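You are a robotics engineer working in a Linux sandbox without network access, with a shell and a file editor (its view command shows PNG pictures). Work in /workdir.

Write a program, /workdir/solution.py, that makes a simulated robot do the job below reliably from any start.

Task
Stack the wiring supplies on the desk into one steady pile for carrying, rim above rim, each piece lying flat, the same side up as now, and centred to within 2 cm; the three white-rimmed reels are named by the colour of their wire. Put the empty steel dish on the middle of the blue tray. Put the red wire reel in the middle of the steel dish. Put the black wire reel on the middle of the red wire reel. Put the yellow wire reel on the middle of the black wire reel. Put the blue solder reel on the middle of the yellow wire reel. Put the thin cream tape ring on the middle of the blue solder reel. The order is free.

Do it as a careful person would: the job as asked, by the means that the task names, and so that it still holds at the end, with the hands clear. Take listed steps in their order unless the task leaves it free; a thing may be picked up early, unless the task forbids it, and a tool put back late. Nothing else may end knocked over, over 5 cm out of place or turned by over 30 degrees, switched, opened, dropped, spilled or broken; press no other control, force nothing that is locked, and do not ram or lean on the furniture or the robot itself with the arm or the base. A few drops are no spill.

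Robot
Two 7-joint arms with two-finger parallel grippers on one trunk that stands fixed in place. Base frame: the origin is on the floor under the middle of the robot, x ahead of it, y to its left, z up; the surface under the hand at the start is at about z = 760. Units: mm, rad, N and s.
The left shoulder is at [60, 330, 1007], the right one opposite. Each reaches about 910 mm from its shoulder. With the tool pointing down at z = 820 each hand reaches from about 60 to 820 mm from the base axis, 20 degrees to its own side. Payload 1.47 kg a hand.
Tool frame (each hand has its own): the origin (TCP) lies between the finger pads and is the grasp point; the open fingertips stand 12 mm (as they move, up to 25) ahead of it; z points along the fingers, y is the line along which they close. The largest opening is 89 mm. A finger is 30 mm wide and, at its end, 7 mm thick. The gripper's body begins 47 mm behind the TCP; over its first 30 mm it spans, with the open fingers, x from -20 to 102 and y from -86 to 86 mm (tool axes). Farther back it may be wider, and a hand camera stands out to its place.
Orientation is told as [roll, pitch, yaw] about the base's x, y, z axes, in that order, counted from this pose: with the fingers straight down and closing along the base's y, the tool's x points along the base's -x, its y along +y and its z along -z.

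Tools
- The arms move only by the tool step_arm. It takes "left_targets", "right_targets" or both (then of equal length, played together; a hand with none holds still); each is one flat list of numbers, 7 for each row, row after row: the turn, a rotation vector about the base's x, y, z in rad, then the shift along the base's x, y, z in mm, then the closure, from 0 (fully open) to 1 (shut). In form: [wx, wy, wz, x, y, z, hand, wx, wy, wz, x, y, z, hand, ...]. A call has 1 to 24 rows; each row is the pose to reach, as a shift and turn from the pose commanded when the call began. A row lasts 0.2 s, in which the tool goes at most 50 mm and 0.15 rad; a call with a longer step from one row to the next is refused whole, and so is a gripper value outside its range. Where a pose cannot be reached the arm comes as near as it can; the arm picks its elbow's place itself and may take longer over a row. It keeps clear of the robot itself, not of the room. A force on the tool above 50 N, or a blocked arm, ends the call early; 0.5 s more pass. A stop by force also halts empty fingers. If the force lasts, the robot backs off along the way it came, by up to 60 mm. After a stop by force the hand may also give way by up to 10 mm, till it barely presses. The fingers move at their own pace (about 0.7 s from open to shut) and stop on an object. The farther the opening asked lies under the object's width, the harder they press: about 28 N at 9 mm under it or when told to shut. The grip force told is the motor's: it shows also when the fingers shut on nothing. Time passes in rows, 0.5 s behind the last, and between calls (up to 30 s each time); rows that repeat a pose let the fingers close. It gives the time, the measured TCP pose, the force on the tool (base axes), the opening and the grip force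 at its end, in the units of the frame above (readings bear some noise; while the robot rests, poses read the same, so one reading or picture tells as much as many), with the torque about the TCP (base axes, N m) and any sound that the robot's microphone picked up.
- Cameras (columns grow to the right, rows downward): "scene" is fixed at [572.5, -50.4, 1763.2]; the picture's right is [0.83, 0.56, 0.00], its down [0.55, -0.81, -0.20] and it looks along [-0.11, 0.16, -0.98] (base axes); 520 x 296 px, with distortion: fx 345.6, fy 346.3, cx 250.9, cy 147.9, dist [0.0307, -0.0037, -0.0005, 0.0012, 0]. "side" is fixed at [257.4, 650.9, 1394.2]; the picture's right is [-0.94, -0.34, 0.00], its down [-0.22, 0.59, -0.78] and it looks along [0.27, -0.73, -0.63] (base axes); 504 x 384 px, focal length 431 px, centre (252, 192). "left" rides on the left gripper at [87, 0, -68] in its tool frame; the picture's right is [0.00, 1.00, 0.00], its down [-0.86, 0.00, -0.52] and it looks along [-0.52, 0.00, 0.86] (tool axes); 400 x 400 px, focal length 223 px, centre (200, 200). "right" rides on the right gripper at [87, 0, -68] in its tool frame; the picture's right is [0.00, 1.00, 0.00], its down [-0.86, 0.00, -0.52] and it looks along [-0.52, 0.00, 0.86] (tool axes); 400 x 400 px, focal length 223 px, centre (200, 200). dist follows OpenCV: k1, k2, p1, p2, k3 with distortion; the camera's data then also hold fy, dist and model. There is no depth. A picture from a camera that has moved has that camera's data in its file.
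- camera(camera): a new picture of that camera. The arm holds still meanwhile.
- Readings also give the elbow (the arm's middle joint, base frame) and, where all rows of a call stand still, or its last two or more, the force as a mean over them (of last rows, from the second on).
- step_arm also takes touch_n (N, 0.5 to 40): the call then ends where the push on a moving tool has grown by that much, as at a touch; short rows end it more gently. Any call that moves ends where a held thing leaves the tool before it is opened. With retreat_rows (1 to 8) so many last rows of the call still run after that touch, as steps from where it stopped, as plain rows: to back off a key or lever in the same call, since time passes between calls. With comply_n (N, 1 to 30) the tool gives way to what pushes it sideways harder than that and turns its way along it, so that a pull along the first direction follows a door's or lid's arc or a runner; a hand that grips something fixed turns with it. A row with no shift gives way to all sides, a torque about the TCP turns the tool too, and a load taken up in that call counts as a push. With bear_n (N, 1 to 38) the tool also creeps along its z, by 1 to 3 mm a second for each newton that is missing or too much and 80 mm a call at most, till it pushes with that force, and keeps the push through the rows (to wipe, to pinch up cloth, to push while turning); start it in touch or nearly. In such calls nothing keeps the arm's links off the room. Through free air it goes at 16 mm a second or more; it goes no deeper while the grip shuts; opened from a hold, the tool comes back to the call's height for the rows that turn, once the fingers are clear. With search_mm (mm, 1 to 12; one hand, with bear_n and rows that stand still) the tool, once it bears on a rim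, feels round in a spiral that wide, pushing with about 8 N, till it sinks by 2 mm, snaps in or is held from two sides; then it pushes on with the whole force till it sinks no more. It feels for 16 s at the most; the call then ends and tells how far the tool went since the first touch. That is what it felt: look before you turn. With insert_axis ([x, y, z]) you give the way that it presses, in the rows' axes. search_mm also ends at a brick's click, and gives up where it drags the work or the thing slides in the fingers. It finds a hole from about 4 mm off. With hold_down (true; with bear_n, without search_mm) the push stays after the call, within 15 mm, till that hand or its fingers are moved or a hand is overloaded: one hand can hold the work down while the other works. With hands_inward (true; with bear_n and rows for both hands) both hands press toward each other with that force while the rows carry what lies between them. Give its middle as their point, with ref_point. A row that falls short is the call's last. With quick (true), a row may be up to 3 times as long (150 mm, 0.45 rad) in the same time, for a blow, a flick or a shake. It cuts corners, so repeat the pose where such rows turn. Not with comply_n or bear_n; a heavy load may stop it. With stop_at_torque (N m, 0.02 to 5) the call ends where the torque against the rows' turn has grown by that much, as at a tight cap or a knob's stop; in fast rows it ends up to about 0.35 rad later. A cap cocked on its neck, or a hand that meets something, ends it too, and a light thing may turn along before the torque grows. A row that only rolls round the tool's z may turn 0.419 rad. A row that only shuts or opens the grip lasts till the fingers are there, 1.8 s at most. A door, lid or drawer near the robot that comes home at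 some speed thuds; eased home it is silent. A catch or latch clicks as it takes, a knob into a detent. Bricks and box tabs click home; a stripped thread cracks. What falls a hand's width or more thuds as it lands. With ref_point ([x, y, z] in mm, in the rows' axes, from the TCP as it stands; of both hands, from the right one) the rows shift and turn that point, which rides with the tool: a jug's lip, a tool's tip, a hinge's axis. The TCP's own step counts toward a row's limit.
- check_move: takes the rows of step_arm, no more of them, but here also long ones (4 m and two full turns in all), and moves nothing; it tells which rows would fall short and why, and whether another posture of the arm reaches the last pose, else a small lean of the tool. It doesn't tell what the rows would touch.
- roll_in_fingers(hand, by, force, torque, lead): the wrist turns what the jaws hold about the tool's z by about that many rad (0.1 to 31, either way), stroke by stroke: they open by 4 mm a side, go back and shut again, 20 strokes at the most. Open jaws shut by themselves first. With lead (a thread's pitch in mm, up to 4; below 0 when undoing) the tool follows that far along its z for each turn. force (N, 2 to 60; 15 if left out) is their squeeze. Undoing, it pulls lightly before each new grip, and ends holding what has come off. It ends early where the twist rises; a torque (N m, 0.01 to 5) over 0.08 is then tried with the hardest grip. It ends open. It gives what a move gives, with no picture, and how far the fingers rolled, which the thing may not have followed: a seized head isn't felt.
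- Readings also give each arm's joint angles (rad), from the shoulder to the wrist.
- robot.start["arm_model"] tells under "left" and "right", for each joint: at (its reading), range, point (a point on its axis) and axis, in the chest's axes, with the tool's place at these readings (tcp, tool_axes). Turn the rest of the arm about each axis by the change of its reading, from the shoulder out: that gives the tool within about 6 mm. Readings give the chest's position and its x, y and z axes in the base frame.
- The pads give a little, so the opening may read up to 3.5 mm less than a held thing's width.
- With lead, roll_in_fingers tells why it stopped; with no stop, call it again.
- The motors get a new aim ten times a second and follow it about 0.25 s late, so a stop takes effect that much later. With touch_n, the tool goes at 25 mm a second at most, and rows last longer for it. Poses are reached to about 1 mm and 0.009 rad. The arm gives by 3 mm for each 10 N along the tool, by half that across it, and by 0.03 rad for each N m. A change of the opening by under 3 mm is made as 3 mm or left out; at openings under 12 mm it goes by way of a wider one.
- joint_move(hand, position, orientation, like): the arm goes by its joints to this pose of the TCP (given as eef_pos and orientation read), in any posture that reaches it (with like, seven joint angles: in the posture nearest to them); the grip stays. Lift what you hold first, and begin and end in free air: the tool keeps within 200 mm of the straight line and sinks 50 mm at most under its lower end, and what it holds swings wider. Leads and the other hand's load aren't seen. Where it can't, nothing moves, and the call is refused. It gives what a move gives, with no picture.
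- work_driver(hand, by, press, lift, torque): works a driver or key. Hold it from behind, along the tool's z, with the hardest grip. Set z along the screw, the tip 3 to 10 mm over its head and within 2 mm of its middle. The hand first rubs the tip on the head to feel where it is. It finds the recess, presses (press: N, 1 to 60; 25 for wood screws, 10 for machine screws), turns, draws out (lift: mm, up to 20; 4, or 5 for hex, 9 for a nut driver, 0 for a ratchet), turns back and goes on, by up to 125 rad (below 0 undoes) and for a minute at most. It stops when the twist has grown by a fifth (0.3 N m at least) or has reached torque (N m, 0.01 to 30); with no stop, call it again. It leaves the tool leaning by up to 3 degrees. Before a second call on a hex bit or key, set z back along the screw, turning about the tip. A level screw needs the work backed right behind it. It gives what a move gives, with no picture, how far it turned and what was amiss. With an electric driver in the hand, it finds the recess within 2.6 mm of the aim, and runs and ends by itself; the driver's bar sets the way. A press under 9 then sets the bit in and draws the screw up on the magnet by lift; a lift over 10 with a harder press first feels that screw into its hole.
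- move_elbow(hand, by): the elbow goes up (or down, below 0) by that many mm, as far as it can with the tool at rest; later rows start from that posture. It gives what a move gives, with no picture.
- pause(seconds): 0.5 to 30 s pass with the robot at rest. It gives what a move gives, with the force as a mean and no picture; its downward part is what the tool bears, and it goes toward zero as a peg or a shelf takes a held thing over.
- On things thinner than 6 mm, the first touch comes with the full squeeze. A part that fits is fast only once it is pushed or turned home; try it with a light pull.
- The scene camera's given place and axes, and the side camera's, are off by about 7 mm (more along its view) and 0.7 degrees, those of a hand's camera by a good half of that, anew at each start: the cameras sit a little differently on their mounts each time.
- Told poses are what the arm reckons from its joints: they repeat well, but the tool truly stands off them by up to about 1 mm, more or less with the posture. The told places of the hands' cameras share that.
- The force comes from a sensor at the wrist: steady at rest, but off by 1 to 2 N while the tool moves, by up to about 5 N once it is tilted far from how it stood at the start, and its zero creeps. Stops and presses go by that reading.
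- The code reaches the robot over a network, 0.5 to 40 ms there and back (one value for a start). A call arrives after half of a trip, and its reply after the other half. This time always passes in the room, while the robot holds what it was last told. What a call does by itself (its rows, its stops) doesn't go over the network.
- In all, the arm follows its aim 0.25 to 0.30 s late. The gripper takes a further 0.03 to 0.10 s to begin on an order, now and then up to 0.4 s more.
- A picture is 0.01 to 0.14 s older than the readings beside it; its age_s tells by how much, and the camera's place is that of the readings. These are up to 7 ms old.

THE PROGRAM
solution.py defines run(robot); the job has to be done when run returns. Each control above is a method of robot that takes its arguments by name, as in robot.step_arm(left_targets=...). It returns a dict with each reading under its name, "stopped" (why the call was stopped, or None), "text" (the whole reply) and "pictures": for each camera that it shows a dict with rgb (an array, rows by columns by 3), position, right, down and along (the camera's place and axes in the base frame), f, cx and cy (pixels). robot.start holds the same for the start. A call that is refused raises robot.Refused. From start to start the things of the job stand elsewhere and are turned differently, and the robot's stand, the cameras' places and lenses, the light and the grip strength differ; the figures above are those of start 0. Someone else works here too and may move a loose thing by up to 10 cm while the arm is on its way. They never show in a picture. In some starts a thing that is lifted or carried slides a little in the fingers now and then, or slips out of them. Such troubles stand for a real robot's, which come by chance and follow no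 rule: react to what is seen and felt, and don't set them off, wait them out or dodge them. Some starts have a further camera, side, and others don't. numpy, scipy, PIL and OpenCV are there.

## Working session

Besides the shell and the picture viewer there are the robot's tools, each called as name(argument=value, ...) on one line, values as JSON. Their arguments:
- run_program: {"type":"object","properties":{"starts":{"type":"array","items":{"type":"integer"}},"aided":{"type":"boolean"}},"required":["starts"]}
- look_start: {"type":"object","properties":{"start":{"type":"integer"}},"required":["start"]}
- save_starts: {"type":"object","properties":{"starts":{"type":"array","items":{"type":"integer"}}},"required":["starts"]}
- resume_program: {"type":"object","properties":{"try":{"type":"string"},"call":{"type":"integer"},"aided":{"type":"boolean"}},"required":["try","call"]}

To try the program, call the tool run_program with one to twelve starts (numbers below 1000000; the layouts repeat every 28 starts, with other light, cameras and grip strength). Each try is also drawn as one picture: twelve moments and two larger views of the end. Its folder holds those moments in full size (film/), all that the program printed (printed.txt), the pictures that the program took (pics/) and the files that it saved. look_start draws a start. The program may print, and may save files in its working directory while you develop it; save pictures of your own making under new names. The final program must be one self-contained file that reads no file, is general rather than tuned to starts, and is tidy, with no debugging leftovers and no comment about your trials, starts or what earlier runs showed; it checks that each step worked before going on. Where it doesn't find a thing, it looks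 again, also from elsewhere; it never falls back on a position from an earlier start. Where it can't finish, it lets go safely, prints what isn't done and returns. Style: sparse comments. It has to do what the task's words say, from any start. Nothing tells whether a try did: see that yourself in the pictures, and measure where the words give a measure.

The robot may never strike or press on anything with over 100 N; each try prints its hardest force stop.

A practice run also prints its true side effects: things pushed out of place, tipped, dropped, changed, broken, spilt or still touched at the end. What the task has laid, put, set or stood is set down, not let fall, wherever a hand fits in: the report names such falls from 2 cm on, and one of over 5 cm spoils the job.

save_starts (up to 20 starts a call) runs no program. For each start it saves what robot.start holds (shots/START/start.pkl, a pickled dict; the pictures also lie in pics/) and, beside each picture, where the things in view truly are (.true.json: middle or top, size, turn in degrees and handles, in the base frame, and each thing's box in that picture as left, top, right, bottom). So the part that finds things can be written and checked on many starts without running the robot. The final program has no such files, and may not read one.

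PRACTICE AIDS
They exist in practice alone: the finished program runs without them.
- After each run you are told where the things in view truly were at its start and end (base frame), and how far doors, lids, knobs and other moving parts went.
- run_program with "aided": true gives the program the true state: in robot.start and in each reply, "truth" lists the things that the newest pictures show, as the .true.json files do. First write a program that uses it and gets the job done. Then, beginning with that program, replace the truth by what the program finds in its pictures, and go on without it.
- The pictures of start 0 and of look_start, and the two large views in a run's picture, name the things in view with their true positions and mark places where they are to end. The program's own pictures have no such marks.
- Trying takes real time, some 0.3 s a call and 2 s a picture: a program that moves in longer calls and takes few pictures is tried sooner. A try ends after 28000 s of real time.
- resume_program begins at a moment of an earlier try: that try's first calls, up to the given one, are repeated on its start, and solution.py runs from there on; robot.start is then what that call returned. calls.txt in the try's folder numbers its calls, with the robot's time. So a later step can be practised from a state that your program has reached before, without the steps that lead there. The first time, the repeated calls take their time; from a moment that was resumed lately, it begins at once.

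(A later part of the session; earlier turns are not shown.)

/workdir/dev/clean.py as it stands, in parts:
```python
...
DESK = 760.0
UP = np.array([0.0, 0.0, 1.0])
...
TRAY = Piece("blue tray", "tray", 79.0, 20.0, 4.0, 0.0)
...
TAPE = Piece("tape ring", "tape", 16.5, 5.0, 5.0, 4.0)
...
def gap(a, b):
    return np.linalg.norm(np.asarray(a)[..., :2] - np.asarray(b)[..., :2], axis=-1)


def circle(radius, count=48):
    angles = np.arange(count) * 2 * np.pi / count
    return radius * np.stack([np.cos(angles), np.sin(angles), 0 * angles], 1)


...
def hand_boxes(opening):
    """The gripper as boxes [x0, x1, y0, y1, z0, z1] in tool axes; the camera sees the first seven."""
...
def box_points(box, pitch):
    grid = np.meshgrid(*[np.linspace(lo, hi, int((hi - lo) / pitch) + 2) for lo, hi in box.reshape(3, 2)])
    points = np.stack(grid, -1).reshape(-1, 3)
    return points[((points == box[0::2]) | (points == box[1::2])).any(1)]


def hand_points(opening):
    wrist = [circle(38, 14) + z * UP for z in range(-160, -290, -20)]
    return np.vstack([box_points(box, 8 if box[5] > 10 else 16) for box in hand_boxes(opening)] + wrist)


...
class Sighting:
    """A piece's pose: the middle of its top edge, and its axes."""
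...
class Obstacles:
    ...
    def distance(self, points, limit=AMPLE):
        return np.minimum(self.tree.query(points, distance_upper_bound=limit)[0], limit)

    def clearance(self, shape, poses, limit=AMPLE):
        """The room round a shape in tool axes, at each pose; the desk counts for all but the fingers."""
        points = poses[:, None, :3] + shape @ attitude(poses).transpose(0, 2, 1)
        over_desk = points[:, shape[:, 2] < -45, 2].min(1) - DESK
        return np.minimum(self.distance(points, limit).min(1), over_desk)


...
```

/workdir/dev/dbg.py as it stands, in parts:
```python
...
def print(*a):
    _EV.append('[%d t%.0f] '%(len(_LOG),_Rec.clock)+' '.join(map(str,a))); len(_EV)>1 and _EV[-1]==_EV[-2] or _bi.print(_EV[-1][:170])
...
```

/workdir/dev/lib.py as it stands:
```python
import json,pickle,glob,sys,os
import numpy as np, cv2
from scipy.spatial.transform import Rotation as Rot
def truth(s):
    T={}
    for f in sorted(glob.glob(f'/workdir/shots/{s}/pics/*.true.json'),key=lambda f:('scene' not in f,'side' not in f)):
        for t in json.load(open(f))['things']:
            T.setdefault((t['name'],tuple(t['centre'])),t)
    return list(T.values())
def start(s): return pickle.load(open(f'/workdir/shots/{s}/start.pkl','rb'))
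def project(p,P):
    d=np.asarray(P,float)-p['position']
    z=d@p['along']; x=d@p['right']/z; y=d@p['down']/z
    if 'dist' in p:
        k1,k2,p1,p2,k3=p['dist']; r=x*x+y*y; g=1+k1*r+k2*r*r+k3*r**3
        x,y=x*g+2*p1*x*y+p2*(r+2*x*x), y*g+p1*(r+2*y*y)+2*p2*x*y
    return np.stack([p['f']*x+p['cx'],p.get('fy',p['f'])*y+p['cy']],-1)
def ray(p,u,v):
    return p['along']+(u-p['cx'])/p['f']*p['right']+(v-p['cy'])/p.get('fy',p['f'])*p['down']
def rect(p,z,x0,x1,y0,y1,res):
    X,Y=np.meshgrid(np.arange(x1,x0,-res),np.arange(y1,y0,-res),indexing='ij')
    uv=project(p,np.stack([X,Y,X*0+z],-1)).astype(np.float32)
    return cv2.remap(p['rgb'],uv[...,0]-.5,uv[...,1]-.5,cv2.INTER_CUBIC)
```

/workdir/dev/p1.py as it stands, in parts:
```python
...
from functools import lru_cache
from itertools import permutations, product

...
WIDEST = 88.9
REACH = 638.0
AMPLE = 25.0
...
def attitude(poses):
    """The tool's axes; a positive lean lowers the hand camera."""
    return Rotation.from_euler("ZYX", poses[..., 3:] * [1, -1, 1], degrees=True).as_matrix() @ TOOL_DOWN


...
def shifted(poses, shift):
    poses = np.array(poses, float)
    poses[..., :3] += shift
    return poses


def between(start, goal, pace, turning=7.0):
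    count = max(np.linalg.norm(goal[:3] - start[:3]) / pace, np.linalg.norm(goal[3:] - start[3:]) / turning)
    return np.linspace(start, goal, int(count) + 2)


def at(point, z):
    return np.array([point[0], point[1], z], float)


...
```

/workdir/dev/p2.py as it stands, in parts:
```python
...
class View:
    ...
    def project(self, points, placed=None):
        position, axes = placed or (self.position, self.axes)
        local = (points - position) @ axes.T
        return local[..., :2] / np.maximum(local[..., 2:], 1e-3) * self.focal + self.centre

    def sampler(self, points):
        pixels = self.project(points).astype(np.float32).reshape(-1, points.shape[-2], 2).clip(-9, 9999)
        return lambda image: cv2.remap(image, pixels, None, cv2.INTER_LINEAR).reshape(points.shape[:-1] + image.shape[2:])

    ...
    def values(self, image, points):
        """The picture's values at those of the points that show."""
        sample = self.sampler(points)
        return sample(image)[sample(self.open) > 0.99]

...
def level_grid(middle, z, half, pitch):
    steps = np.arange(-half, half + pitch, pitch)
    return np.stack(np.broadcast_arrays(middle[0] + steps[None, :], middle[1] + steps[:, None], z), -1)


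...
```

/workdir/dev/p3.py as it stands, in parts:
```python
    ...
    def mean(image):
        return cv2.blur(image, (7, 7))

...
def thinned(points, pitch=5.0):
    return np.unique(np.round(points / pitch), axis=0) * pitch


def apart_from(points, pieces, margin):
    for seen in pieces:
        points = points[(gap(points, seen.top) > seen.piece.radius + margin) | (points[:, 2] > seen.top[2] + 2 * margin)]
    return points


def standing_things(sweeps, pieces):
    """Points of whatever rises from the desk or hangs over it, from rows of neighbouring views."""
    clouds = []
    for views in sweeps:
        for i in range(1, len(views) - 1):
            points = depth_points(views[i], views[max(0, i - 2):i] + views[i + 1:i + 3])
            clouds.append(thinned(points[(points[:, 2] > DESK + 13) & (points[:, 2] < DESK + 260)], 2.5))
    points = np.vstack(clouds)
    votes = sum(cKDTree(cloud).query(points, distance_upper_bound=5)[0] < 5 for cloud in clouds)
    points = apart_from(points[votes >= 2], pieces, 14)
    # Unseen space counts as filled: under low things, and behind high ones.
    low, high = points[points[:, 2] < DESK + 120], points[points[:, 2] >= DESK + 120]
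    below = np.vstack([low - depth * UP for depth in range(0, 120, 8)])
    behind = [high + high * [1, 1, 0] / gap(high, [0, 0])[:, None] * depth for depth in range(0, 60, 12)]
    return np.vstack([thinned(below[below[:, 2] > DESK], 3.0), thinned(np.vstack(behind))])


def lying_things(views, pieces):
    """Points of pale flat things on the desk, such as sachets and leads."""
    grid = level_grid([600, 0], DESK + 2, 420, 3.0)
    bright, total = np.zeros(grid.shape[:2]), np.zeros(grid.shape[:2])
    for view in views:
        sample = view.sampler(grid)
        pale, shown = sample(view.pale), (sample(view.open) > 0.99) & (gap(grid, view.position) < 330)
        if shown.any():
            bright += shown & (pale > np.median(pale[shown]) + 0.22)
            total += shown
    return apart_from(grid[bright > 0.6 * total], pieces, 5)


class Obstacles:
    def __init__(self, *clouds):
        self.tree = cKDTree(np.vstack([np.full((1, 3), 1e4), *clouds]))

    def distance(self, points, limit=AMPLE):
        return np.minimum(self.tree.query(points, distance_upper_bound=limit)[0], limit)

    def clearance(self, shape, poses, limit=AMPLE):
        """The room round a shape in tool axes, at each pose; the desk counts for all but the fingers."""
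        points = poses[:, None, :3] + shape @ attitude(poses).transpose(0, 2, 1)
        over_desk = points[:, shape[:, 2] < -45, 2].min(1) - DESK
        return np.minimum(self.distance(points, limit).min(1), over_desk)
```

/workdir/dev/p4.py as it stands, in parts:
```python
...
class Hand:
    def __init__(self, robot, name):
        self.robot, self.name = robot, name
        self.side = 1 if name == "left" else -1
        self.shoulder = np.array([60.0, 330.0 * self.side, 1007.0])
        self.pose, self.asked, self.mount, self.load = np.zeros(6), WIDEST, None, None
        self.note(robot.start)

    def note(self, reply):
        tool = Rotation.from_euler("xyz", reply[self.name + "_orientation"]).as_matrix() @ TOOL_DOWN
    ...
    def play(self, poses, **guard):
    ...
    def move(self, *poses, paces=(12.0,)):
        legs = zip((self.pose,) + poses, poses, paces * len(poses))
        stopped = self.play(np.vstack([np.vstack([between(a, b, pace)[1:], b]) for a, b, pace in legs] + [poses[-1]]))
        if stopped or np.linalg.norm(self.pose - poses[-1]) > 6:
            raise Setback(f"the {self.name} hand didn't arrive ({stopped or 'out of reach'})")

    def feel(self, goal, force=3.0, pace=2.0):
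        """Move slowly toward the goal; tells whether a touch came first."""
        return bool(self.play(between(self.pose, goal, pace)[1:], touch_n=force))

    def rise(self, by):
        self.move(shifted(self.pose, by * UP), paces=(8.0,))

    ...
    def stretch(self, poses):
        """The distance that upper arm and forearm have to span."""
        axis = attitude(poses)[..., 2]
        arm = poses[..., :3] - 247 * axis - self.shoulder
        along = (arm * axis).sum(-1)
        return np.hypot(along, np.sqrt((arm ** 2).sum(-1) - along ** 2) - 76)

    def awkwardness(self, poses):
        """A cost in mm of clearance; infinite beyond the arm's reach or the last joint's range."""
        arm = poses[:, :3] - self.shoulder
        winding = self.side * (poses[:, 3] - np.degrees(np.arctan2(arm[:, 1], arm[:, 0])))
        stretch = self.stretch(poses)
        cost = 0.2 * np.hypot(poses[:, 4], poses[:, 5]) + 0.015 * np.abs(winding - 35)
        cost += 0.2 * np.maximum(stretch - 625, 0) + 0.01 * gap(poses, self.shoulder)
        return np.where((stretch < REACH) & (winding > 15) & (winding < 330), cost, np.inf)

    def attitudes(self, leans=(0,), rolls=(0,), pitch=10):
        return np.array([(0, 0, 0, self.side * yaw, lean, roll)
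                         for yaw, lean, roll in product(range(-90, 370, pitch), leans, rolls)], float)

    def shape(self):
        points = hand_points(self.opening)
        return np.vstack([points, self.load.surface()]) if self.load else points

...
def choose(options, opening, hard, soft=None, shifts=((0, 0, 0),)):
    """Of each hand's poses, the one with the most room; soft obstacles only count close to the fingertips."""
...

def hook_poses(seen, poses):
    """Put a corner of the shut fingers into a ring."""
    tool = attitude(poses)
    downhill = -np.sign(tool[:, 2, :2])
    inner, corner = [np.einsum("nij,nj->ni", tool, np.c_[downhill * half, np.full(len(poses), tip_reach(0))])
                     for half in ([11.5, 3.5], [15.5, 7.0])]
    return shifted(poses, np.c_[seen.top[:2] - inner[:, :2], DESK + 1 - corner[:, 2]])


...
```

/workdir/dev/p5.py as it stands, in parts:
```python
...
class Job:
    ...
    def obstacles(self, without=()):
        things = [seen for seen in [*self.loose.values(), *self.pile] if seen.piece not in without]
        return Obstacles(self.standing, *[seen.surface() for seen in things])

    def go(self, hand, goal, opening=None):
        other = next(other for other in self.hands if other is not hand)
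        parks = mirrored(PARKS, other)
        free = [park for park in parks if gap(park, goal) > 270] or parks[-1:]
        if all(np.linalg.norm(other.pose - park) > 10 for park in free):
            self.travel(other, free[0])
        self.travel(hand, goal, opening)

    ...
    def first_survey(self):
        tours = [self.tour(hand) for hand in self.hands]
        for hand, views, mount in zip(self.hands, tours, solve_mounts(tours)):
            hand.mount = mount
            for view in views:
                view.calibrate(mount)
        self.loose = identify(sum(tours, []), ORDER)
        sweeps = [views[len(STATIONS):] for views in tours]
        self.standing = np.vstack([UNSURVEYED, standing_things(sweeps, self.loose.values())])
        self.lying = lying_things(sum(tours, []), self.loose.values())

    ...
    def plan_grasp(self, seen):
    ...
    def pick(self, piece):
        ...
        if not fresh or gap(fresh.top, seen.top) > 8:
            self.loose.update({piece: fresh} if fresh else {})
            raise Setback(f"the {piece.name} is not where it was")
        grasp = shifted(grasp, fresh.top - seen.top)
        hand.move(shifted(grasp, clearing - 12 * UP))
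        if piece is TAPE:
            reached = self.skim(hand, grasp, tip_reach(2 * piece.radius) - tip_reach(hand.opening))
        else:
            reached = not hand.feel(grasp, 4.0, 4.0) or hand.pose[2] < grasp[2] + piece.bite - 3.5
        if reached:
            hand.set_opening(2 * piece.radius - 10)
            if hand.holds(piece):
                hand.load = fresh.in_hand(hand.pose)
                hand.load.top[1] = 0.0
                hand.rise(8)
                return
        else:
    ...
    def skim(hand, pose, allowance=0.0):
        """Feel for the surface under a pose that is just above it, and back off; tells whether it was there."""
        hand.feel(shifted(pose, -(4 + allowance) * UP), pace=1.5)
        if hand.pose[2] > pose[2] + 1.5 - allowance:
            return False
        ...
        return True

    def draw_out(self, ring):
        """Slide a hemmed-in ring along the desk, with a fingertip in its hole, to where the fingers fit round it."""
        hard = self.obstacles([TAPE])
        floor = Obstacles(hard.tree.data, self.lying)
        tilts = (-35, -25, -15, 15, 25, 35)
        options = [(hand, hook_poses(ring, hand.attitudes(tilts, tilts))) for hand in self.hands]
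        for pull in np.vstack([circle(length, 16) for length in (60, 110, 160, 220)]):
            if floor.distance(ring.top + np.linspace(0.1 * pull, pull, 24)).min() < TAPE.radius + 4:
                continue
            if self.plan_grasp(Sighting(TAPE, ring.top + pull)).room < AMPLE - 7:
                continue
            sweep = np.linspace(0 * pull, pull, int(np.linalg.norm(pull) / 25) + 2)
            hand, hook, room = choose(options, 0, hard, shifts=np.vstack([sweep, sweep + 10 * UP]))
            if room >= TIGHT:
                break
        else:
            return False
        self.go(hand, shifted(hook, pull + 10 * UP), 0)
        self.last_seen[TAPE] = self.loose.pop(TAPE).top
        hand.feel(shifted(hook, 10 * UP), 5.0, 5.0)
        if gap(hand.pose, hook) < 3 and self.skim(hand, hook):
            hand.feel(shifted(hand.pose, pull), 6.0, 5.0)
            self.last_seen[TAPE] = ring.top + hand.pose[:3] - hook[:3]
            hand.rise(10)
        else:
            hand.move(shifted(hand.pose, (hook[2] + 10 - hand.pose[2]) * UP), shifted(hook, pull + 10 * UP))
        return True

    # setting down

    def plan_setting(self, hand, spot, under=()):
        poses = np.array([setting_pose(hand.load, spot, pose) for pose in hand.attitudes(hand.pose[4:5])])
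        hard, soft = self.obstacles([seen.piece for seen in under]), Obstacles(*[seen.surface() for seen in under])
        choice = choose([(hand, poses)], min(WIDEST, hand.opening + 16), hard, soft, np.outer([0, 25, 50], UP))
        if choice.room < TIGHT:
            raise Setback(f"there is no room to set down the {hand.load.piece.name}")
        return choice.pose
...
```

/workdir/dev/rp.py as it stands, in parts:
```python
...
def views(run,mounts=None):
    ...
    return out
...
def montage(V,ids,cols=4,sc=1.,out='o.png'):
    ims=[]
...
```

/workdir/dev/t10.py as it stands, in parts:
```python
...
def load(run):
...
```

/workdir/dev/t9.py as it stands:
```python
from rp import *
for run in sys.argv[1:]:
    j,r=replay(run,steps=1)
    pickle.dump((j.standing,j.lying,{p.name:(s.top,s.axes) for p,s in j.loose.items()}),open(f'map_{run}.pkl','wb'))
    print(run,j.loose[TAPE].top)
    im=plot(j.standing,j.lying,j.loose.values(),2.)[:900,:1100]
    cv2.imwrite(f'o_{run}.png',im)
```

View /workdir/dev/o.png

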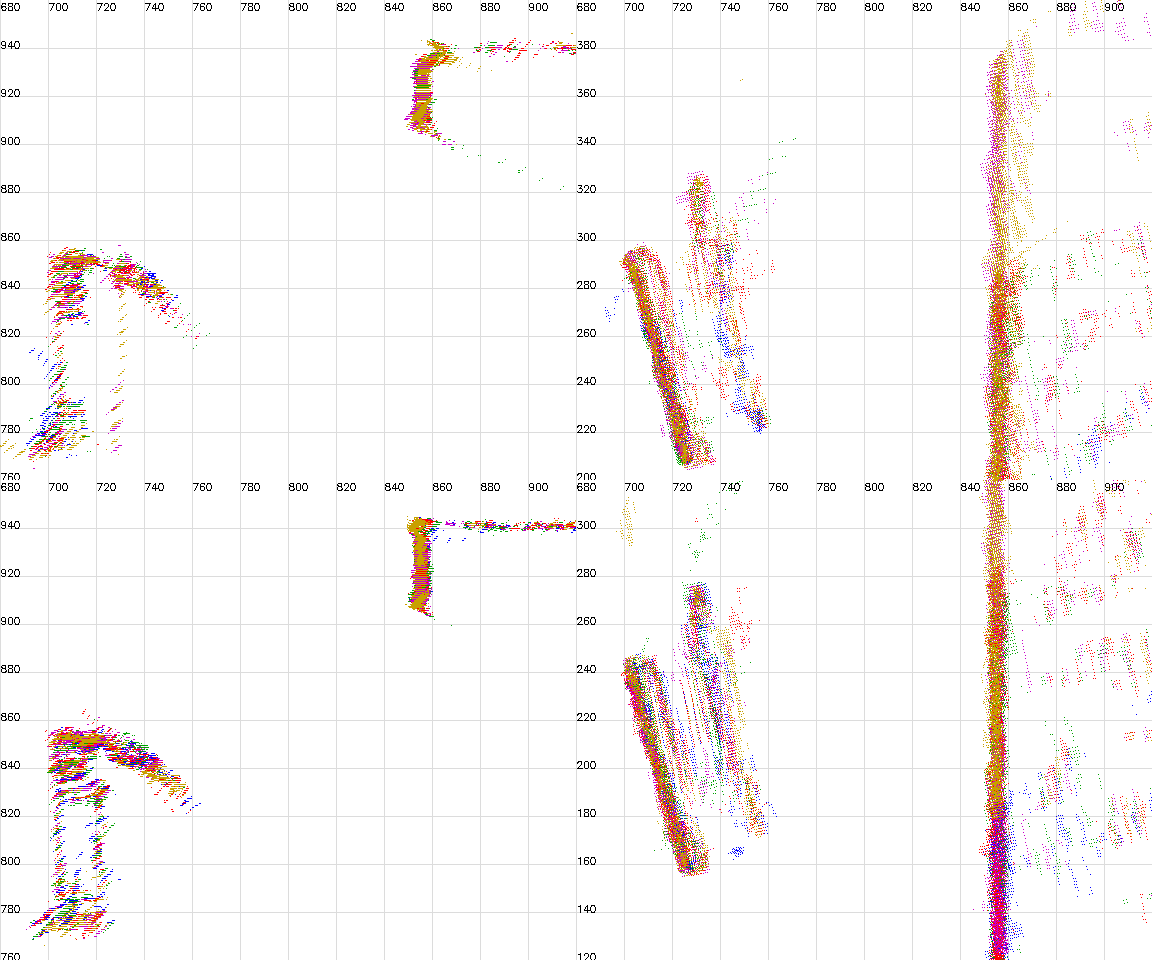

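```bash
cd /workdir/dev; python3 - <<'E'
import re
s=open('p3.py').read()
old=s[s.index("    points = apart_from(points[votes >= 2], pieces, 14)"):s.index("class Obstacles:")]
new='''    points = apart_from(points[votes >= 2], pieces, 14)
    near = cKDTree(points).query_ball_point(points, 7.0)
    points = thinned(np.array([points[indices].mean(0) for indices in near]), 2.0)
    # Unseen space counts as filled: under low things, and behind high ones.
    low, high = points[points[:, 2] < DESK + 120], points[points[:, 2] >= DESK + 120]
    below = np.vstack([low - depth * UP for depth in range(8, 120, 8)])
    behind = np.vstack([high + high * [1, 1, 0] / gap(high, [0, 0])[:, None] * depth for depth in range(12, 60, 12)])
    return np.vstack([points, thinned(below[below[:, 2] > DESK], 3.0), thinned(behind, 8.0)])


def lying_things(views, pieces, standing):
    """Points of pale flat things on the desk, such as sachets and leads."""
    grid = level_grid([600, 0], DESK + 2, 420, 3.0)
    bright, total = np.zeros(grid.shape[:2]), np.zeros(grid.shape[:2])
    for view in views:
        clear = view.open.copy()
        for pixel in thinned(view.project(standing[standing[:, 2] < DESK + 120]).clip(-9, 999), 4).astype(int).tolist():
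            cv2.circle(clear, pixel, 7, 0, -1)
        sample = view.sampler(grid)
        pale, shown = sample(view.pale), (sample(clear) > 0.99) & (gap(grid, view.position) < 330)
        if shown.any():
            bright += shown & (pale > np.median(pale[shown]) + 0.22)
            total += shown
    return apart_from(grid[bright > 0.6 * total], pieces, 5)


'''
s=s.replace(old,new); open('p3.py','w').write(s)
s=open('p5.py').read()
s=s.replace("lying_things(sum(tours, []), self.loose.values())","lying_things(sum(tours, []), self.loose.values(), self.standing)")
open('p5.py','w').write(s)
E
time python3 t9.py 009_start29 009_start53 009_start39 009_start48; python3 -c "
import cv2,numpy as np
cv2.imwrite('/workdir/dev/o.png',np.hstack([cv2.imread(f'/workdir/dev/o_009_start{s}.png')[100:800,100:800] for s in (29,53)]))"; python3 t10.py 009_start29 009_start53
```

```text
009_start29 [837.8 282.1 765. ]
009_start53 [845.8 191.  765. ]
009_start39 [829.7 251.8 765. ]
009_start48 [649.6 253.2 765. ]
009_start29 [837.8 282.1 765. ] edge x pct [852. 854. 854. 856.]
880 0 None; 890 0 None; 900 88 858.0; 910 409 852.0; 920 418 854.0; 930 510 854.0; 940 1879 856.0; 
6434 16.757846117019653
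[832.8 272.8 787.5 270.    5.   20. ] 8.6 stretch 618 counter 8.6 [   0.   52. -110.] low 9.0 [-31. -52. -75.]
[832.8 272.8 787.5  90.   -5.  -20. ] 8.6 stretch 618 counter 8.6 [   0.  -52. -110.] low 9.0 [ 31.  52. -75.]
[832.8 291.5 787.5 270.   -5.   20. ] 8.6 stretch 619 counter 9.1 [  15.5   52.  -110. ] low 8.6 [-31. -52. -75.]
[832.8 291.5 787.5  90.    5.  -20. ] 8.6 stretch 619 counter 9.1 [ -15.5  -52.  -110. ] low 8.6 [ 31.  52. -75.]
[832.2 288.8 788.5 275.  -10.   20. ] 8.3 stretch 625 counter 8.3 [  15.5   52.  -110. ] low 8.9 [-31. -52. -75.]
[832.2 288.8 788.5  95.   10.  -20. ] 8.3 stretch 625 counter 8.3 [ -15.5  -52.  -110. ] low 8.9 [ 31.  52. -75.]
[832.8 275.  788.5 270.   10.   20. ] 8.3 stretch 617 counter 8.3 [-31.   52.  -98.3] low 8.8 [ 31. -52. -75.]
[832.8 275.  788.5  90.  -10.  -20. ] 8.3 stretch 617 counter 8.3 [ 31.  -52.  -98.3] low 8.8 [-31.  52. -75.]
[832.8 289.3 788.5  90.   10.  -20. ] 8.2 stretch 621 counter 8.2 [-31.  -52.  -98.3] low 8.6 [ 31.   52.  -86.7]
[832.8 289.3 788.5 270.  -10.   20. ] 8.2 stretch 621 counter 8.2 [ 31.   52.  -98.3] low 8.6 [-31.  -52.  -86.7]
009_start53 [845.8 191.  765. ] edge x pct [852. 854. 854. 856.]
880 0 None; 890 0 None; 900 22 858.0; 910 394 852.0; 920 457 854.0; 930 503 854.0; 940 2359 852.0; 
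5270 17.8659188747406
[847.8 206.7 786.4 195.  -15.   45. ] 10.6 stretch 632 counter 11.2 [  37.   49. -110.] low 10.6 [-58.  -6. -92.]
[838.5 199.  789.7  75.  -40.  -30. ] 10.0 stretch 627 counter 10.8 [  31.  -52. -110.] low 10.0 [  0.   52.  -98.3]
[838.5 197.5 790.   70.  -35.  -30. ] 9.4 stretch 635 counter 9.4 [  -7.4  -49.  -136.7] low 12.2 [ 31.   52.  -86.7]
[838.9 193.4 790.4 265.   30.   25. ] 9.4 stretch 617 counter 9.9 [-31.   52.  -98.3] low 9.4 [ 31.  -52.  -98.3]
[838.9 193.4 790.4  85.  -30.  -25. ] 9.4 stretch 617 counter 9.9 [ 31.  -52.  -98.3] low 9.4 [-31.   52.  -98.3]
[837.7 195.5 790.   70.  -30.  -30. ] 9.3 stretch 628 counter 9.3 [ -37.  -49. -150.] low 10.3 [ 31.  52. -75.]
[837.7 195.5 790.  250.   30.   30. ] 9.3 stretch 628 counter 9.3 [  37.   49. -150.] low 10.3 [-31. -52. -75.]
[843.3 175.2 784.9 125.    0.  -35. ] 8.9 stretch 638 counter 9.6 [  37.  -49. -110.] low 8.9 [-58.  18. -80.]
[839.3 197.9 790.1  85.  -40.  -25. ] 8.6 stretch 621 counter 9.6 [  31.  -52. -110.] low 8.6 [-15.5  52.  -98.3]
[837.9 196.9 790.   75.  -35.  -30. ] 8.6 stretch 622 counter 13.4 [  15.5  -52.  -110. ] low 8.6 [  0.   52.  -98.3]
real	1m42.296s
user	1m46.198s
sys	0m6.039s
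```

View /workdir/dev/o.png

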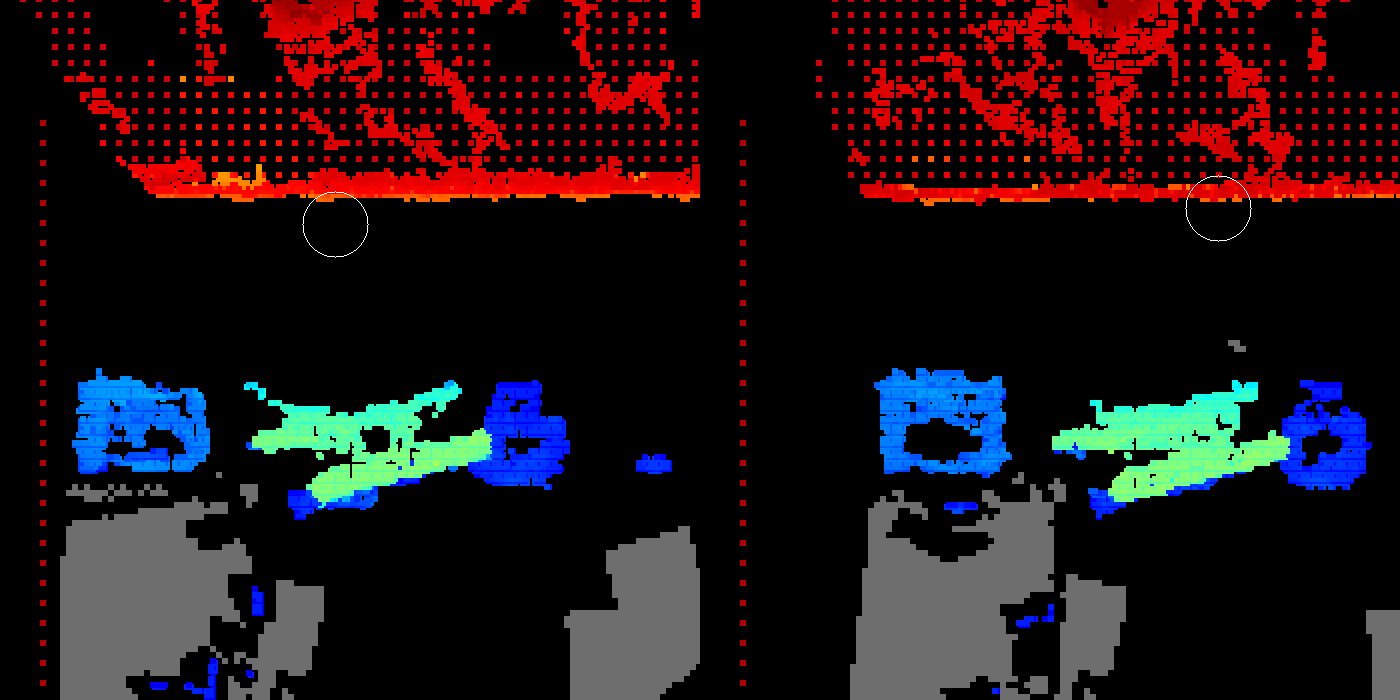

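```bash
cd /workdir/dev; cat > t12.py <<'E'
from t10 import *
for run in sys.argv[1:]:
    j=load(run); ring=j.loose[TAPE]; j.pile=[j.loose.pop(TRAY)]; j.loose={TAPE:ring}; hard=j.obstacles([TAPE]); h=j.hands[1]
    floor = Obstacles(hard.tree.data, j.lying)
    tilts=(-40,-30,-25,-20,-10,10,20,25,30,40); t=time.time()
    P=hook_poses(ring,h.attitudes(tilts,tilts)); P=P[np.isfinite(h.awkwardness(P))]
    sh=hand_points(0); c=hard.clearance(sh,P,15); P=P[np.argsort(-c)[:40]]; print(run,len(c),time.time()-t,np.sort(-c)[[0,10,39]],j.plan_grasp(ring)[1:])
    for L in (60,100,140,180):
      for pull in circle(L,24):
        if floor.distance(ring.top + np.linspace(0.1 * pull, pull, 24)).min() < TAPE.radius + 4: continue
        sweep = np.linspace(0 * pull, pull, int(L / 25) + 2); t=time.time()
        ch=choose([(h,P)],0,hard,shifts=sweep)
        if ch.room<4: continue
        ch2=choose([(h,P)],0,hard,shifts=np.vstack([sweep,sweep+8*UP])); t1=time.time()
        g=j.plan_grasp(Sighting(TAPE, ring.top + pull))
        print(pull[:2],'hook %.1f %.1f'%(ch.room,ch2.room),ch2.pose,'grasp %.1f'%g.room,g.pose if g.hand else '','%.1f %.1f'%(t1-t,time.time()-t1))
E
python3 t12.py 009_start29 009_start53
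```

```text
009_start29 939 1.311844825744629 [-8.3 -6.2 -3.4] (array([838.3, 282.4, 789.7,  30. ,  25. ,   0. ]), np.float64(0.7449944599773848))
[ 0. 60.] hook 6.2 4.7 [832.8 275.  788.5  90.  -10.  -20. ] grasp 0.7 [838.3 342.4 789.7  30.   25.    0. ] 0.9 0.3
[ -0. -60.] hook 5.7 4.0 [832.8 275.  788.5  90.  -10.  -20. ] grasp 2.2 [836.1 221.5 789.9  20.   30.    0. ] 1.2 0.3
[  -0. -100.] hook 4.1 3.2 [832.8 275.  788.5  90.  -10.  -20. ] grasp 8.2 [832.8 177.9 789.7  40.   40.    0. ] 1.6 0.1
009_start53 790 1.224740743637085 [-9.3 -6.2 -3.4] (array([844. , 190.7, 789.9,  10. ,  30. ,   0. ]), np.float64(0.9540193265187007))
[ 0. 60.] hook 7.0 6.7 [837.  193.4 789.8  70.  -25.  -30. ] grasp 0.7 [846.3 251.1 789.7  10.   25.    0. ] 1.4 0.3
[-15.5  58. ] hook 6.4 4.5 [839.1 194.  790.4  80.  -30.  -25. ] grasp 0.5 [833.1 249.5 789.3  10.   20.    0. ] 1.5 0.4
[ -0. -60.] hook 7.0 4.6 [838.3 189.5 789.8  80.  -20.  -25. ] grasp 4.6 [841.8 129.6 789.9  20.   35.    0. ] 1.1 0.1
[  0. 100.] hook 7.0 4.6 [838.7 183.7 788.3  90.  -10.  -25. ] grasp 0.6 [846.3 291.2 789.7  20.   25.    0. ] 1.6 0.2
[  -0. -100.] hook 7.0 2.7 [838.7 183.7 788.3  90.  -10.  -25. ] grasp 5.5 [839.7  88.8 789.7  20.   40.    0. ] 1.2 0.1
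[  0. 140.] hook 4.6 4.6 [838.7 183.7 788.3  90.  -10.  -25. ] grasp 0.8 [846.3 331.2 789.7  20.   25.    0. ] 1.8 0.2
```

```bash
cd /workdir/dev; python3 - <<'E'
s=open('p5.py').read()
old=s[s.index("    def draw_out(self, ring):"):s.index("    # setting down")]
new='''    def plan_pull(self, ring):
        """The hand and its poses for the widest way along which a fingertip can slide a ring into the open."""
        hard, shape = self.obstacles([TAPE]), hand_points(0)
        floor = Obstacles(hard.tree.data, self.lying)
        tilts = [sign * tilt for sign in (1, -1) for tilt in range(15, 41, 5)]
        hooks = []
        for hand in self.hands:
            poses = hook_poses(ring, hand.attitudes(tilts, tilts))
            hooks += [(cost, hand, pose) for cost, pose in zip(hand.awkwardness(poses), poses) if cost < np.inf]

        @lru_cache(None)
        def in_the_open(pull):
            return self.plan_grasp(Sighting(TAPE, ring.top + pull)).room > AMPLE - 5

        queue, tried = sorted((-12.0, 10 * hook[0], i, ((0, 0, 0),)) for i, hook in enumerate(hooks)), set()
        while queue and len(tried) < 15000:
            narrowest, cost, i, pulls = heappop(queue)
            if (i, pulls[-1]) in tried:
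                continue
            tried.add((i, pulls[-1]))
            _, hand, hook = hooks[i]
            pose = shifted(hook, pulls[-1])
            if hand.stretch(pose) > REACH or len(pulls) > 2 and floor.distance(ring.top + pulls[-1]) < TAPE.radius + 4:
                continue
            room = hard.clearance(shape, np.array([pose, withdrawn(pose, 8)])).min()
            if room > AMPLE - 5 and in_the_open(pulls[-1]):
                return hand, shifted([hook] * len(pulls), pulls)
            for x, y in product((-15, 0, 15), repeat=2) if room > 4 else ():
                pull = (pulls[-1][0] + x, pulls[-1][1] + y, 0)
                heappush(queue, (max(narrowest, -room), cost + np.hypot(x, y) * AMPLE / room, i, pulls + (pull,)))
        return None, None

    def draw_out(self, ring):
        """Slide a hemmed-in ring along the desk, with a fingertip in its hole; tells whether there was a way."""
        hand, way = self.plan_pull(ring)
        if not hand:
            return False
        way_in = withdrawn(way[::-1], 8)
        self.go(hand, way_in[0], 0)
        self.last_seen[TAPE] = self.loose.pop(TAPE).top
        if not hand.feel(*way_in[1:], withdrawn(way[0], 2), force=4.0, pace=5.0) and self.skim(hand, way[0]):
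            hand.feel(*shifted(way[1:], (hand.pose[2] - way[0, 2]) * UP), force=6.0, pace=5.0)
            self.last_seen[TAPE] = at(ring.top + hand.pose[:3] - way[0, :3], ring.top[2])
        hand.move(*way_in[np.argmin(gap(way_in, withdrawn(hand.pose, 8)))::-1], paces=(8.0,))
        return True

'''
s=s.replace(old,new)
s=s.replace("hand.feel(grasp, 4.0, 4.0)","hand.feel(grasp, force=4.0, pace=4.0)")
open('p5.py','w').write(s)
s=open('p4.py').read() if False else None
s=open('p1.py').read()
s=s.replace("from itertools import","from heapq import heappop, heappush\nfrom itertools import")
s=s.replace('''def between(start''','''def withdrawn(poses, height):
    """Back along the fingers, by so much in height."""
    axis = attitude(poses)[..., 2]
    return shifted(poses, axis * height / axis[..., 2:])


def between(start''')
open('p1.py','w').write(s)
s=open('p4.py').read()
old=s[s.index("    def feel(self"):s.index("    def rise(self")]
new='''    def feel(self, *poses, force=3.0, pace=2.0):
        """Move slowly through the poses; tells whether a touch came first."""
        legs = [between(a, b, pace)[1:] for a, b in zip((self.pose,) + poses, poses)]
        return bool(self.play(np.vstack(legs), touch_n=force))

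'''
s=s.replace(old,new)
s=s.replace('''        self.pose, self.asked, self.mount, self.load = np.zeros(6), WIDEST, None, None
''','''        self.pose, self.asked, self.mount, self.load = np.zeros(6), WIDEST, None, None
        # The yaw is counted beyond half a turn, in step with the last joint.
        self.pose[3] = self.side * (np.degrees(robot.start[name + "_joint angles"][-1]) + 180)
''')
s=s.replace("0.015 * np.abs(winding - 35)","0.015 * np.abs(winding - 50) + 0.1 * np.maximum(30 - winding, 0)").replace("(winding < 330)","(winding < 320)")
open('p4.py','w').write(s)
E
cat > t12.py <<'E'
from t10 import *
for run in sys.argv[1:]:
    j=load(run); ring=j.loose[TAPE]; j.pile=[j.loose.pop(TRAY)]; j.loose={TAPE:ring}; hard=j.obstacles([TAPE])
    t=time.time(); h,way=j.plan_pull(ring); print(run,time.time()-t)
    if h:
        sh=hand_points(0); print(way[0]); print(np.c_[way[:,:2]-way[0,:2],hard.clearance(sh,way),hard.clearance(sh,withdrawn(way,8)),h.stretch(way)].T)
        print(j.plan_grasp(Sighting(TAPE,ring.top+way[-1,:3]-way[0,:3]))[1:])
E
python3 t12.py 009_start29 009_start53 009_start39
```

```text
009_start29 9.173211336135864
009_start53 8.97245979309082
[838.3 189.5 789.8  80.  -20.  -25. ]
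[[   0.     0.     0.     0.     0.     0.     0.   -15.   -15.   -30. ]
 [   0.   -15.   -30.   -45.   -60.   -75.   -90.  -105.  -120.  -135. ]
 [   8.6    7.1    6.3    7.2    6.8    7.7    8.7    9.1   13.5   24.5]
 [   8.3    6.3    7.3    6.8    6.9    7.6    7.7    8.3   13.5   24.5]
 [ 621.4  622.9  624.6  626.7  629.1  631.9  634.9  623.7  627.4  617. ]]
(array([814. ,  55.7, 789.9,  10. ,  30. ,   0. ]), np.float64(24.870738824699437))
009_start39 8.221296310424805
[822.6 251.1 790.2 100.   25.  -25. ]
[[  0.    0.    0.  -15.  -15. ]
 [  0.  -15.  -30.  -45.  -60. ]
 [ 13.5  17.7  21.1  21.4  25. ]
 [ 14.6  20.8  20.7  25.   25. ]
 [628.9 632.9 637.2 627.6 632.6]]
(array([813.1, 190.9, 789.9,  30. ,  30. ,   0. ]), np.float64(21.47921760098536))
```

```bash
cd /workdir/dev; cat > t13.py <<'E'
from t10 import *
run='009_start29'
j=load(run); ring=j.loose[TAPE]; j.pile=[j.loose.pop(TRAY)]; j.loose={TAPE:ring}; hard=j.obstacles([TAPE]); h=j.hands[1]
sh=hand_points(0)
for a in ((75,-20,-25),(80,-15,-25),(80,-20,-25),(90,-15,-20),(90,15,-20),(90,-10,-20),(100,15,-20),(230,15,35),(220,-15,35)):
    P=hook_poses(ring,np.array([[0,0,0,*a]],float))[0]; print(a)
    for dx in (5,0,-5,-15):
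        W=shifted([P]*10,[[dx,-15*k,0] for k in range(10)]); print('  ',dx,hard.clearance(sh,W),h.stretch(W)[[0,3,6,9]])
E
python3 t13.py
```

```text
(75, -20, -25)
   5 [8.5 8.1 6.7 6.9 5.3 5.5 6.  7.8 7.7 8.3] [624.3 623.1 624.9 629.6]
   0 [5.9 6.1 6.8 4.8 1.8 1.1 2.6 3.5 5.9 9.6] [619.3 618.1 620.  624.7]
   -5 [1.8 1.3 3.6 1.8 1.  1.  1.5 1.  1.  9.3] [614.3 613.2 615.  619.8]
   -15 [0.7 0.7 0.6 1.1 0.7 0.6 0.7 1.  1.8 2.7] [604.3 603.2 605.  609.9]
(80, -15, -25)
   5 [ 6.4  7.7  4.8  2.8  3.4  3.5  3.5  5.6  8.4 12. ] [612.6 613.2 616.7 623.2]
   0 [ 2.3  4.   3.1  1.9  1.4  1.   1.   2.8  7.4 12.2] [607.6 608.2 611.8 618.3]
   -5 [2.2 1.7 1.  0.8 0.7 0.9 0.9 1.5 7.  7.8] [602.6 603.2 606.8 613.4]
   -15 [1.1 0.7 0.4 0.7 0.3 0.4 1.2 1.8 3.2 1.8] [592.6 593.2 596.9 603.5]
(80, -20, -25)
   5 [ 6.2  7.7  8.1  5.6  4.4  4.   5.   4.6  3.5 11.5] [616.6 616.  618.3 623.6]
   0 [ 1.9  3.   5.   3.1  2.   1.4  2.   2.1  1.2 13.1] [611.6 611.  613.4 618.7]
   -5 [1.  2.5 1.7 0.5 0.7 1.  1.  0.8 3.4 9.1] [606.6 606.  608.4 613.8]
   -15 [0.4 0.7 1.  0.8 0.9 0.7 0.4 0.9 1.5 1.1] [596.6 596.  598.4 603.9]
(90, -15, -20)
   5 [3.4 3.7 3.7 3.  3.  4.5 3.  4.7 4.3 4. ] [622.2 623.6 628.  635.1]
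   0 [4.9 7.3 7.4 5.8 5.3 3.9 2.1 8.2 7.1 8.4] [617.2 618.7 623.  630.2]
   -5 [ 3.9  5.6  2.6  2.4  1.6  1.2  0.7  8.4 10.5 12.9] [612.2 613.7 618.1 625.3]
   -15 [ 1.1  1.2  0.8  0.9  0.7  1.   3.5  4.   2.1 12.1] [602.2 603.7 608.1 615.5]
(90, 15, -20)
   5 [3.8 4.5 3.  3.7 4.6 5.  3.7 4.3 5.  4.3] [628.7 636.3 646.6 659.5]
   0 [5.5 2.3 3.2 5.2 5.8 5.5 8.1 7.3 8.5 7.3] [623.8 631.4 641.7 654.7]
   -5 [ 1.3  1.7  0.9  1.8  2.3  1.7 11.1 11.7 12.5 11.7] [618.8 626.5 636.9 650. ]
   -15 [ 1.1  0.8  0.6  1.2  0.8  1.3  6.2 12.2 21.  20.5] [608.9 616.7 627.3 640.5]
(90, -10, -20)
   5 [5.  4.9 4.1 3.5 4.2 3.5 4.2 4.6 3.2 3.1] [622.4 625.1 630.6 638.9]
   0 [8.3 8.2 5.8 5.4 5.7 4.3 2.6 7.  8.1 8. ] [617.4 620.1 625.7 634. ]
   -5 [ 4.4  5.3  2.4  1.3  2.3  0.8  1.4 10.7 12.3 13. ] [612.4 615.1 620.7 629.2]
   -15 [ 0.8  1.   0.7  0.7  0.9  0.6  3.8  2.1 10.  21.3] [602.4 605.2 610.9 619.4]
(100, 15, -20)
   5 [2.3 1.2 1.1 1.6 1.  1.7 3.  1.7 2.5 1.6] [640.4 648.8 659.8 673.5]
   0 [6.1 4.7 4.8 6.1 4.5 5.7 6.3 5.3 6.3 5.7] [635.5 643.9 655.  668.8]
   -5 [5.2 3.6 4.  2.3 1.1 7.4 9.7 9.6 9.7 9.6] [630.5 639.  650.2 664.1]
   -15 [ 0.8  0.9  1.4  0.8  1.1  4.6 10.  18.1 17.6 17.6] [620.7 629.3 640.6 654.6]
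(230, 15, 35)
   5 [3.1 3.9 2.4 2.6 3.3 0.7 1.1 1.  3.  5.6] [628.7 625.5 625.2 628. ]
   0 [1.  1.5 1.4 1.6 1.4 1.9 1.  0.4 2.7 2. ] [623.7 620.5 620.2 623. ]
   -5 [3.  1.5 0.9 1.  1.1 0.4 0.4 1.  2.  1.7] [618.7 615.5 615.3 618. ]
   -15 [1.7 1.  0.7 1.  0.9 1.  1.2 0.4 0.9 1.6] [608.8 605.5 605.3 608.1]
(220, -15, 35)
   5 [1.5 1.1 2.  1.9 1.2 1.6 1.  1.1 0.9 1.5] [587.8 587.9 591.  597. ]
   0 [0.9 1.  0.9 0.3 0.6 1.  1.  0.7 0.5 1.1] [582.8 582.9 586.  592.1]
   -5 [0.7 0.9 1.  1.2 0.9 0.7 0.9 1.2 1.3 0.8] [577.8 577.9 581.1 587.2]
   -15 [1.  0.6 0.8 0.8 0.4 0.7 0.4 0.9 1.  0.9] [567.9 568.  571.2 577.4]
```

```bash
cd /workdir/dev; python3 - <<'E'
s=open('p5.py').read()
old=s[s.index("    def plan_pull(self, ring):"):s.index("    def draw_out(self, ring):")]
new='''    def plan_pull(self, ring):
        """The hand and its poses for the widest way along which a fingertip can slide a ring into the open."""
        hard, shape = self.obstacles([TAPE]), hand_points(0)
        floor = Obstacles(hard.tree.data, self.lying)
        tilts = [sign * tilt for sign in (1, -1) for tilt in range(15, 41, 5)]
        tweaks = np.vstack([np.zeros(6), np.eye(6)[3:] * 2.5, np.eye(6)[3:] * -2.5])

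        def ranked(hand, place, attitudes):
            hooks = hook_poses(place, attitudes[np.abs(attitudes[:, 4:]).min(1) >= 15])
            hooks = hooks[np.isfinite(hand.awkwardness(hooks))]
            room = np.minimum(hard.clearance(shape, hooks), hard.clearance(shape, withdrawn(hooks, 8)))
            return [(room[i], hooks[i]) for i in np.argsort(0.2 * hand.awkwardness(hooks) - room)]

        @lru_cache(None)
        def in_the_open(pull):
            return self.plan_grasp(Sighting(TAPE, ring.top + pull)).room > AMPLE - 5

        starts = [(hand, room, hook) for hand in self.hands
                  for room, hook in ranked(hand, ring.top, hand.attitudes(tilts, tilts))[:6]]
        queue = sorted((-min(room, 12), 0, i, (0, 0, 0), room, [hook]) for i, (_, room, hook) in enumerate(starts))
        tried = {(i, (0, 0, 0)) for i in range(len(starts))}
        while queue and -queue[0][0] > 4 and len(tried) < 1500:
            narrowest, cost, i, pull, room, way = heappop(queue)
            hand = starts[i][0]
            if room > AMPLE - 5 and in_the_open(pull):
                return hand, np.array(way)
            for x, y in product((0, -15, 15), repeat=2):
                further = (pull[0] + x, pull[1] + y, 0)
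                if (i, further) in tried or len(way) > 1 and floor.distance(ring.top + further) < TAPE.radius + 4:
                    continue
                tried.add((i, further))
                for room, hook in ranked(hand, ring.top + further, way[-1] + tweaks)[:1]:
                    heappush(queue, (max(narrowest, -room), cost + np.hypot(x, y) / room, i, further, room, way + [hook]))
        return None, None

'''
s=s.replace(old,new)
open('p5.py','w').write(s)
s=open('p4.py').read()
s=s.replace("def hook_poses(seen, poses):","def hook_poses(place, poses):").replace("np.c_[seen.top[:2] - inner","np.c_[place[:2] - inner")
open('p4.py','w').write(s)
E
cat >> t12.py <<'E'
        print(way[:,3:].T)
E
python3 t12.py 009_start29 009_start53 009_start39
```

```text
009_start29 7.078606843948364
009_start53 7.085706949234009
009_start39 6.261855840682983
```

```bash
cd /workdir/dev; python3 - <<'E'
s=open('p4.py').read()
s=s.replace("return shifted(poses, np.c_[place[:2] - inner[:, :2], DESK + 1 - corner[:, 2]])","return np.c_[place[:2] - inner[:, :2], DESK + 1 - corner[:, 2], poses[:, 3:]]")
open('p4.py','w').write(s)
E
python3 t12.py 009_start29 009_start53 009_start39
```

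```text
009_start29 10.764711141586304
[832.4 280.4 790.   80.  -20.  -20. ]
[[   0.    -1.    -0.8   -0.6   -0.4   -0.2   -0.2   -0.1   -0.4   -0.4   -1.4   -1.6  -16.9  -32.1]
 [   0.   -14.9  -28.8  -42.6  -56.5  -70.4  -85.4 -100.1 -116.2 -131.2 -146.2 -162.3 -178.4 -179.5]
 [   6.2    6.1    8.2    7.9    5.3    5.9    5.1    5.7    6.2    7.5    9.7   13.7   18.8   23.9]
 [   5.1    9.     7.9    8.4    5.7    5.9    5.9    6.6    5.9    7.    12.    13.1   19.5   23.9]
 [ 631.2  620.6  622.3  623.9  625.7  627.5  627.7  633.4  632.7  634.1  626.3  627.6  615.1  600.2]]
(array([806.2, 102.7, 789.5,  10. ,  25. ,   0. ]), np.float64(25.0))
[[ 80.   80.   80.   80.   80.   80.   80.   77.5  77.5  77.5  77.5  77.5  77.5  77.5]
 [-20.  -20.  -22.5 -25.  -27.5 -30.  -30.  -30.  -27.5 -27.5 -27.5 -25.  -22.5 -20. ]
 [-20.  -22.5 -22.5 -22.5 -22.5 -22.5 -22.5 -22.5 -22.5 -22.5 -25.  -25.  -25.  -25. ]]
009_start53 14.629069566726685
[838.3 189.5 789.8  80.  -20.  -25. ]
[[   0.     0.2    0.2    0.2    0.4    0.2    0.2   -0.8   -1.   -16.1  -30.1]
 [   0.   -13.9  -28.9  -43.9  -57.8  -73.9  -89.2 -104.2 -120.3 -136.4 -151.4]
 [   8.6    7.5    7.1    7.5    7.6    7.4    8.9   13.4   11.9   25.    25. ]
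 [   8.3    8.1    7.4    7.5    7.     7.4    9.    12.8   12.6   25.    25. ]
 [ 621.4  623.7  625.2  627.2  629.8  631.9  632.   626.9  631.4  622.4  620.9]]
(array([813.9,  39.2, 789.7,  10. ,  30. ,   0. ]), np.float64(25.0))
[[ 80.   80.   80.   80.   80.   80.   82.5  82.5  82.5  82.5  82.5]
 [-20.  -22.5 -22.5 -22.5 -25.  -22.5 -22.5 -22.5 -20.  -17.5 -17.5]
 [-25.  -25.  -25.  -25.  -25.  -25.  -25.  -27.5 -27.5 -27.5 -25. ]]
009_start39 10.700108528137207
[823.  248.9 790.4 280.  -30.   25. ]
[[  0.   -0.1  -0.3  -1.3 -16.4]
 [  0.  -14.7 -28.6 -43.6 -57.4]
 [ 15.8  18.4  22.3  25.   25. ]
 [ 19.8  22.5  22.4  25.   25. ]
 [637.2 635.4 635.9 630.9 617.5]]
(array([811.6, 193.5, 789.6,  30. ,  30. ,   0. ]), np.float64(22.611770621356065))
[[280.  277.5 277.5 277.5 277.5]
 [-30.  -30.  -27.5 -27.5 -25. ]
 [ 25.   25.   25.   27.5  27.5]]
```

```bash
cd /workdir/dev; cat >> t12.py <<'E'
        fine=np.vstack([box_points(b,2) for b in hand_boxes(0)]); W=np.vstack([np.linspace(a,b,4)[:-1] for a,b in zip(way,way[1:])])
        print('fine',hard.clearance(fine,W),hard.clearance(fine,withdrawn(W,8)).min(),len(sh))
E
python3 t12.py 009_start29 009_start53 | grep -A1 fine
```

```text
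fine [ 4.   5.5  7.2  6.1  6.5  6.5  7.9  7.9  8.   7.9  6.8  5.4  5.3  4.3  3.9  3.9  3.7  3.7  3.5  3.9  4.3  4.9  5.   5.1  5.3  5.4  5.5  5.6  6.2  8.5  9.7 11.6 11.8 11.9 14.  14.1 18.5 20.2 22.7] 2.7088093265063753 1082
009_start53 14.900636672973633
--
fine [ 8.2  6.8  6.8  7.   6.8  6.8  6.8  6.8  6.5  6.6  6.3  6.1  6.   6.3  6.5  6.7  6.   7.3  8.9 10.8 12.8 12.8 11.5 10.  10.5 15.4 20.2 25.  25.  25. ] 5.9761855525051 1082
```

```bash
cd /workdir/dev; python3 - <<'E'
from rp import *
V=views('009_start33'); print([(i,V[i].tag) for i in V if i>100][:9])
montage(V,[119,121,123,179,182,190],3,1.1)
E
```

```text
[(104, 'look_at'), (106, 'look_at'), (110, 'pick'), (119, 'look_at'), (121, 'look_at'), (123, 'look_at'), (125, 'tour'), (127, 'tour'), (129, 'tour')]
```

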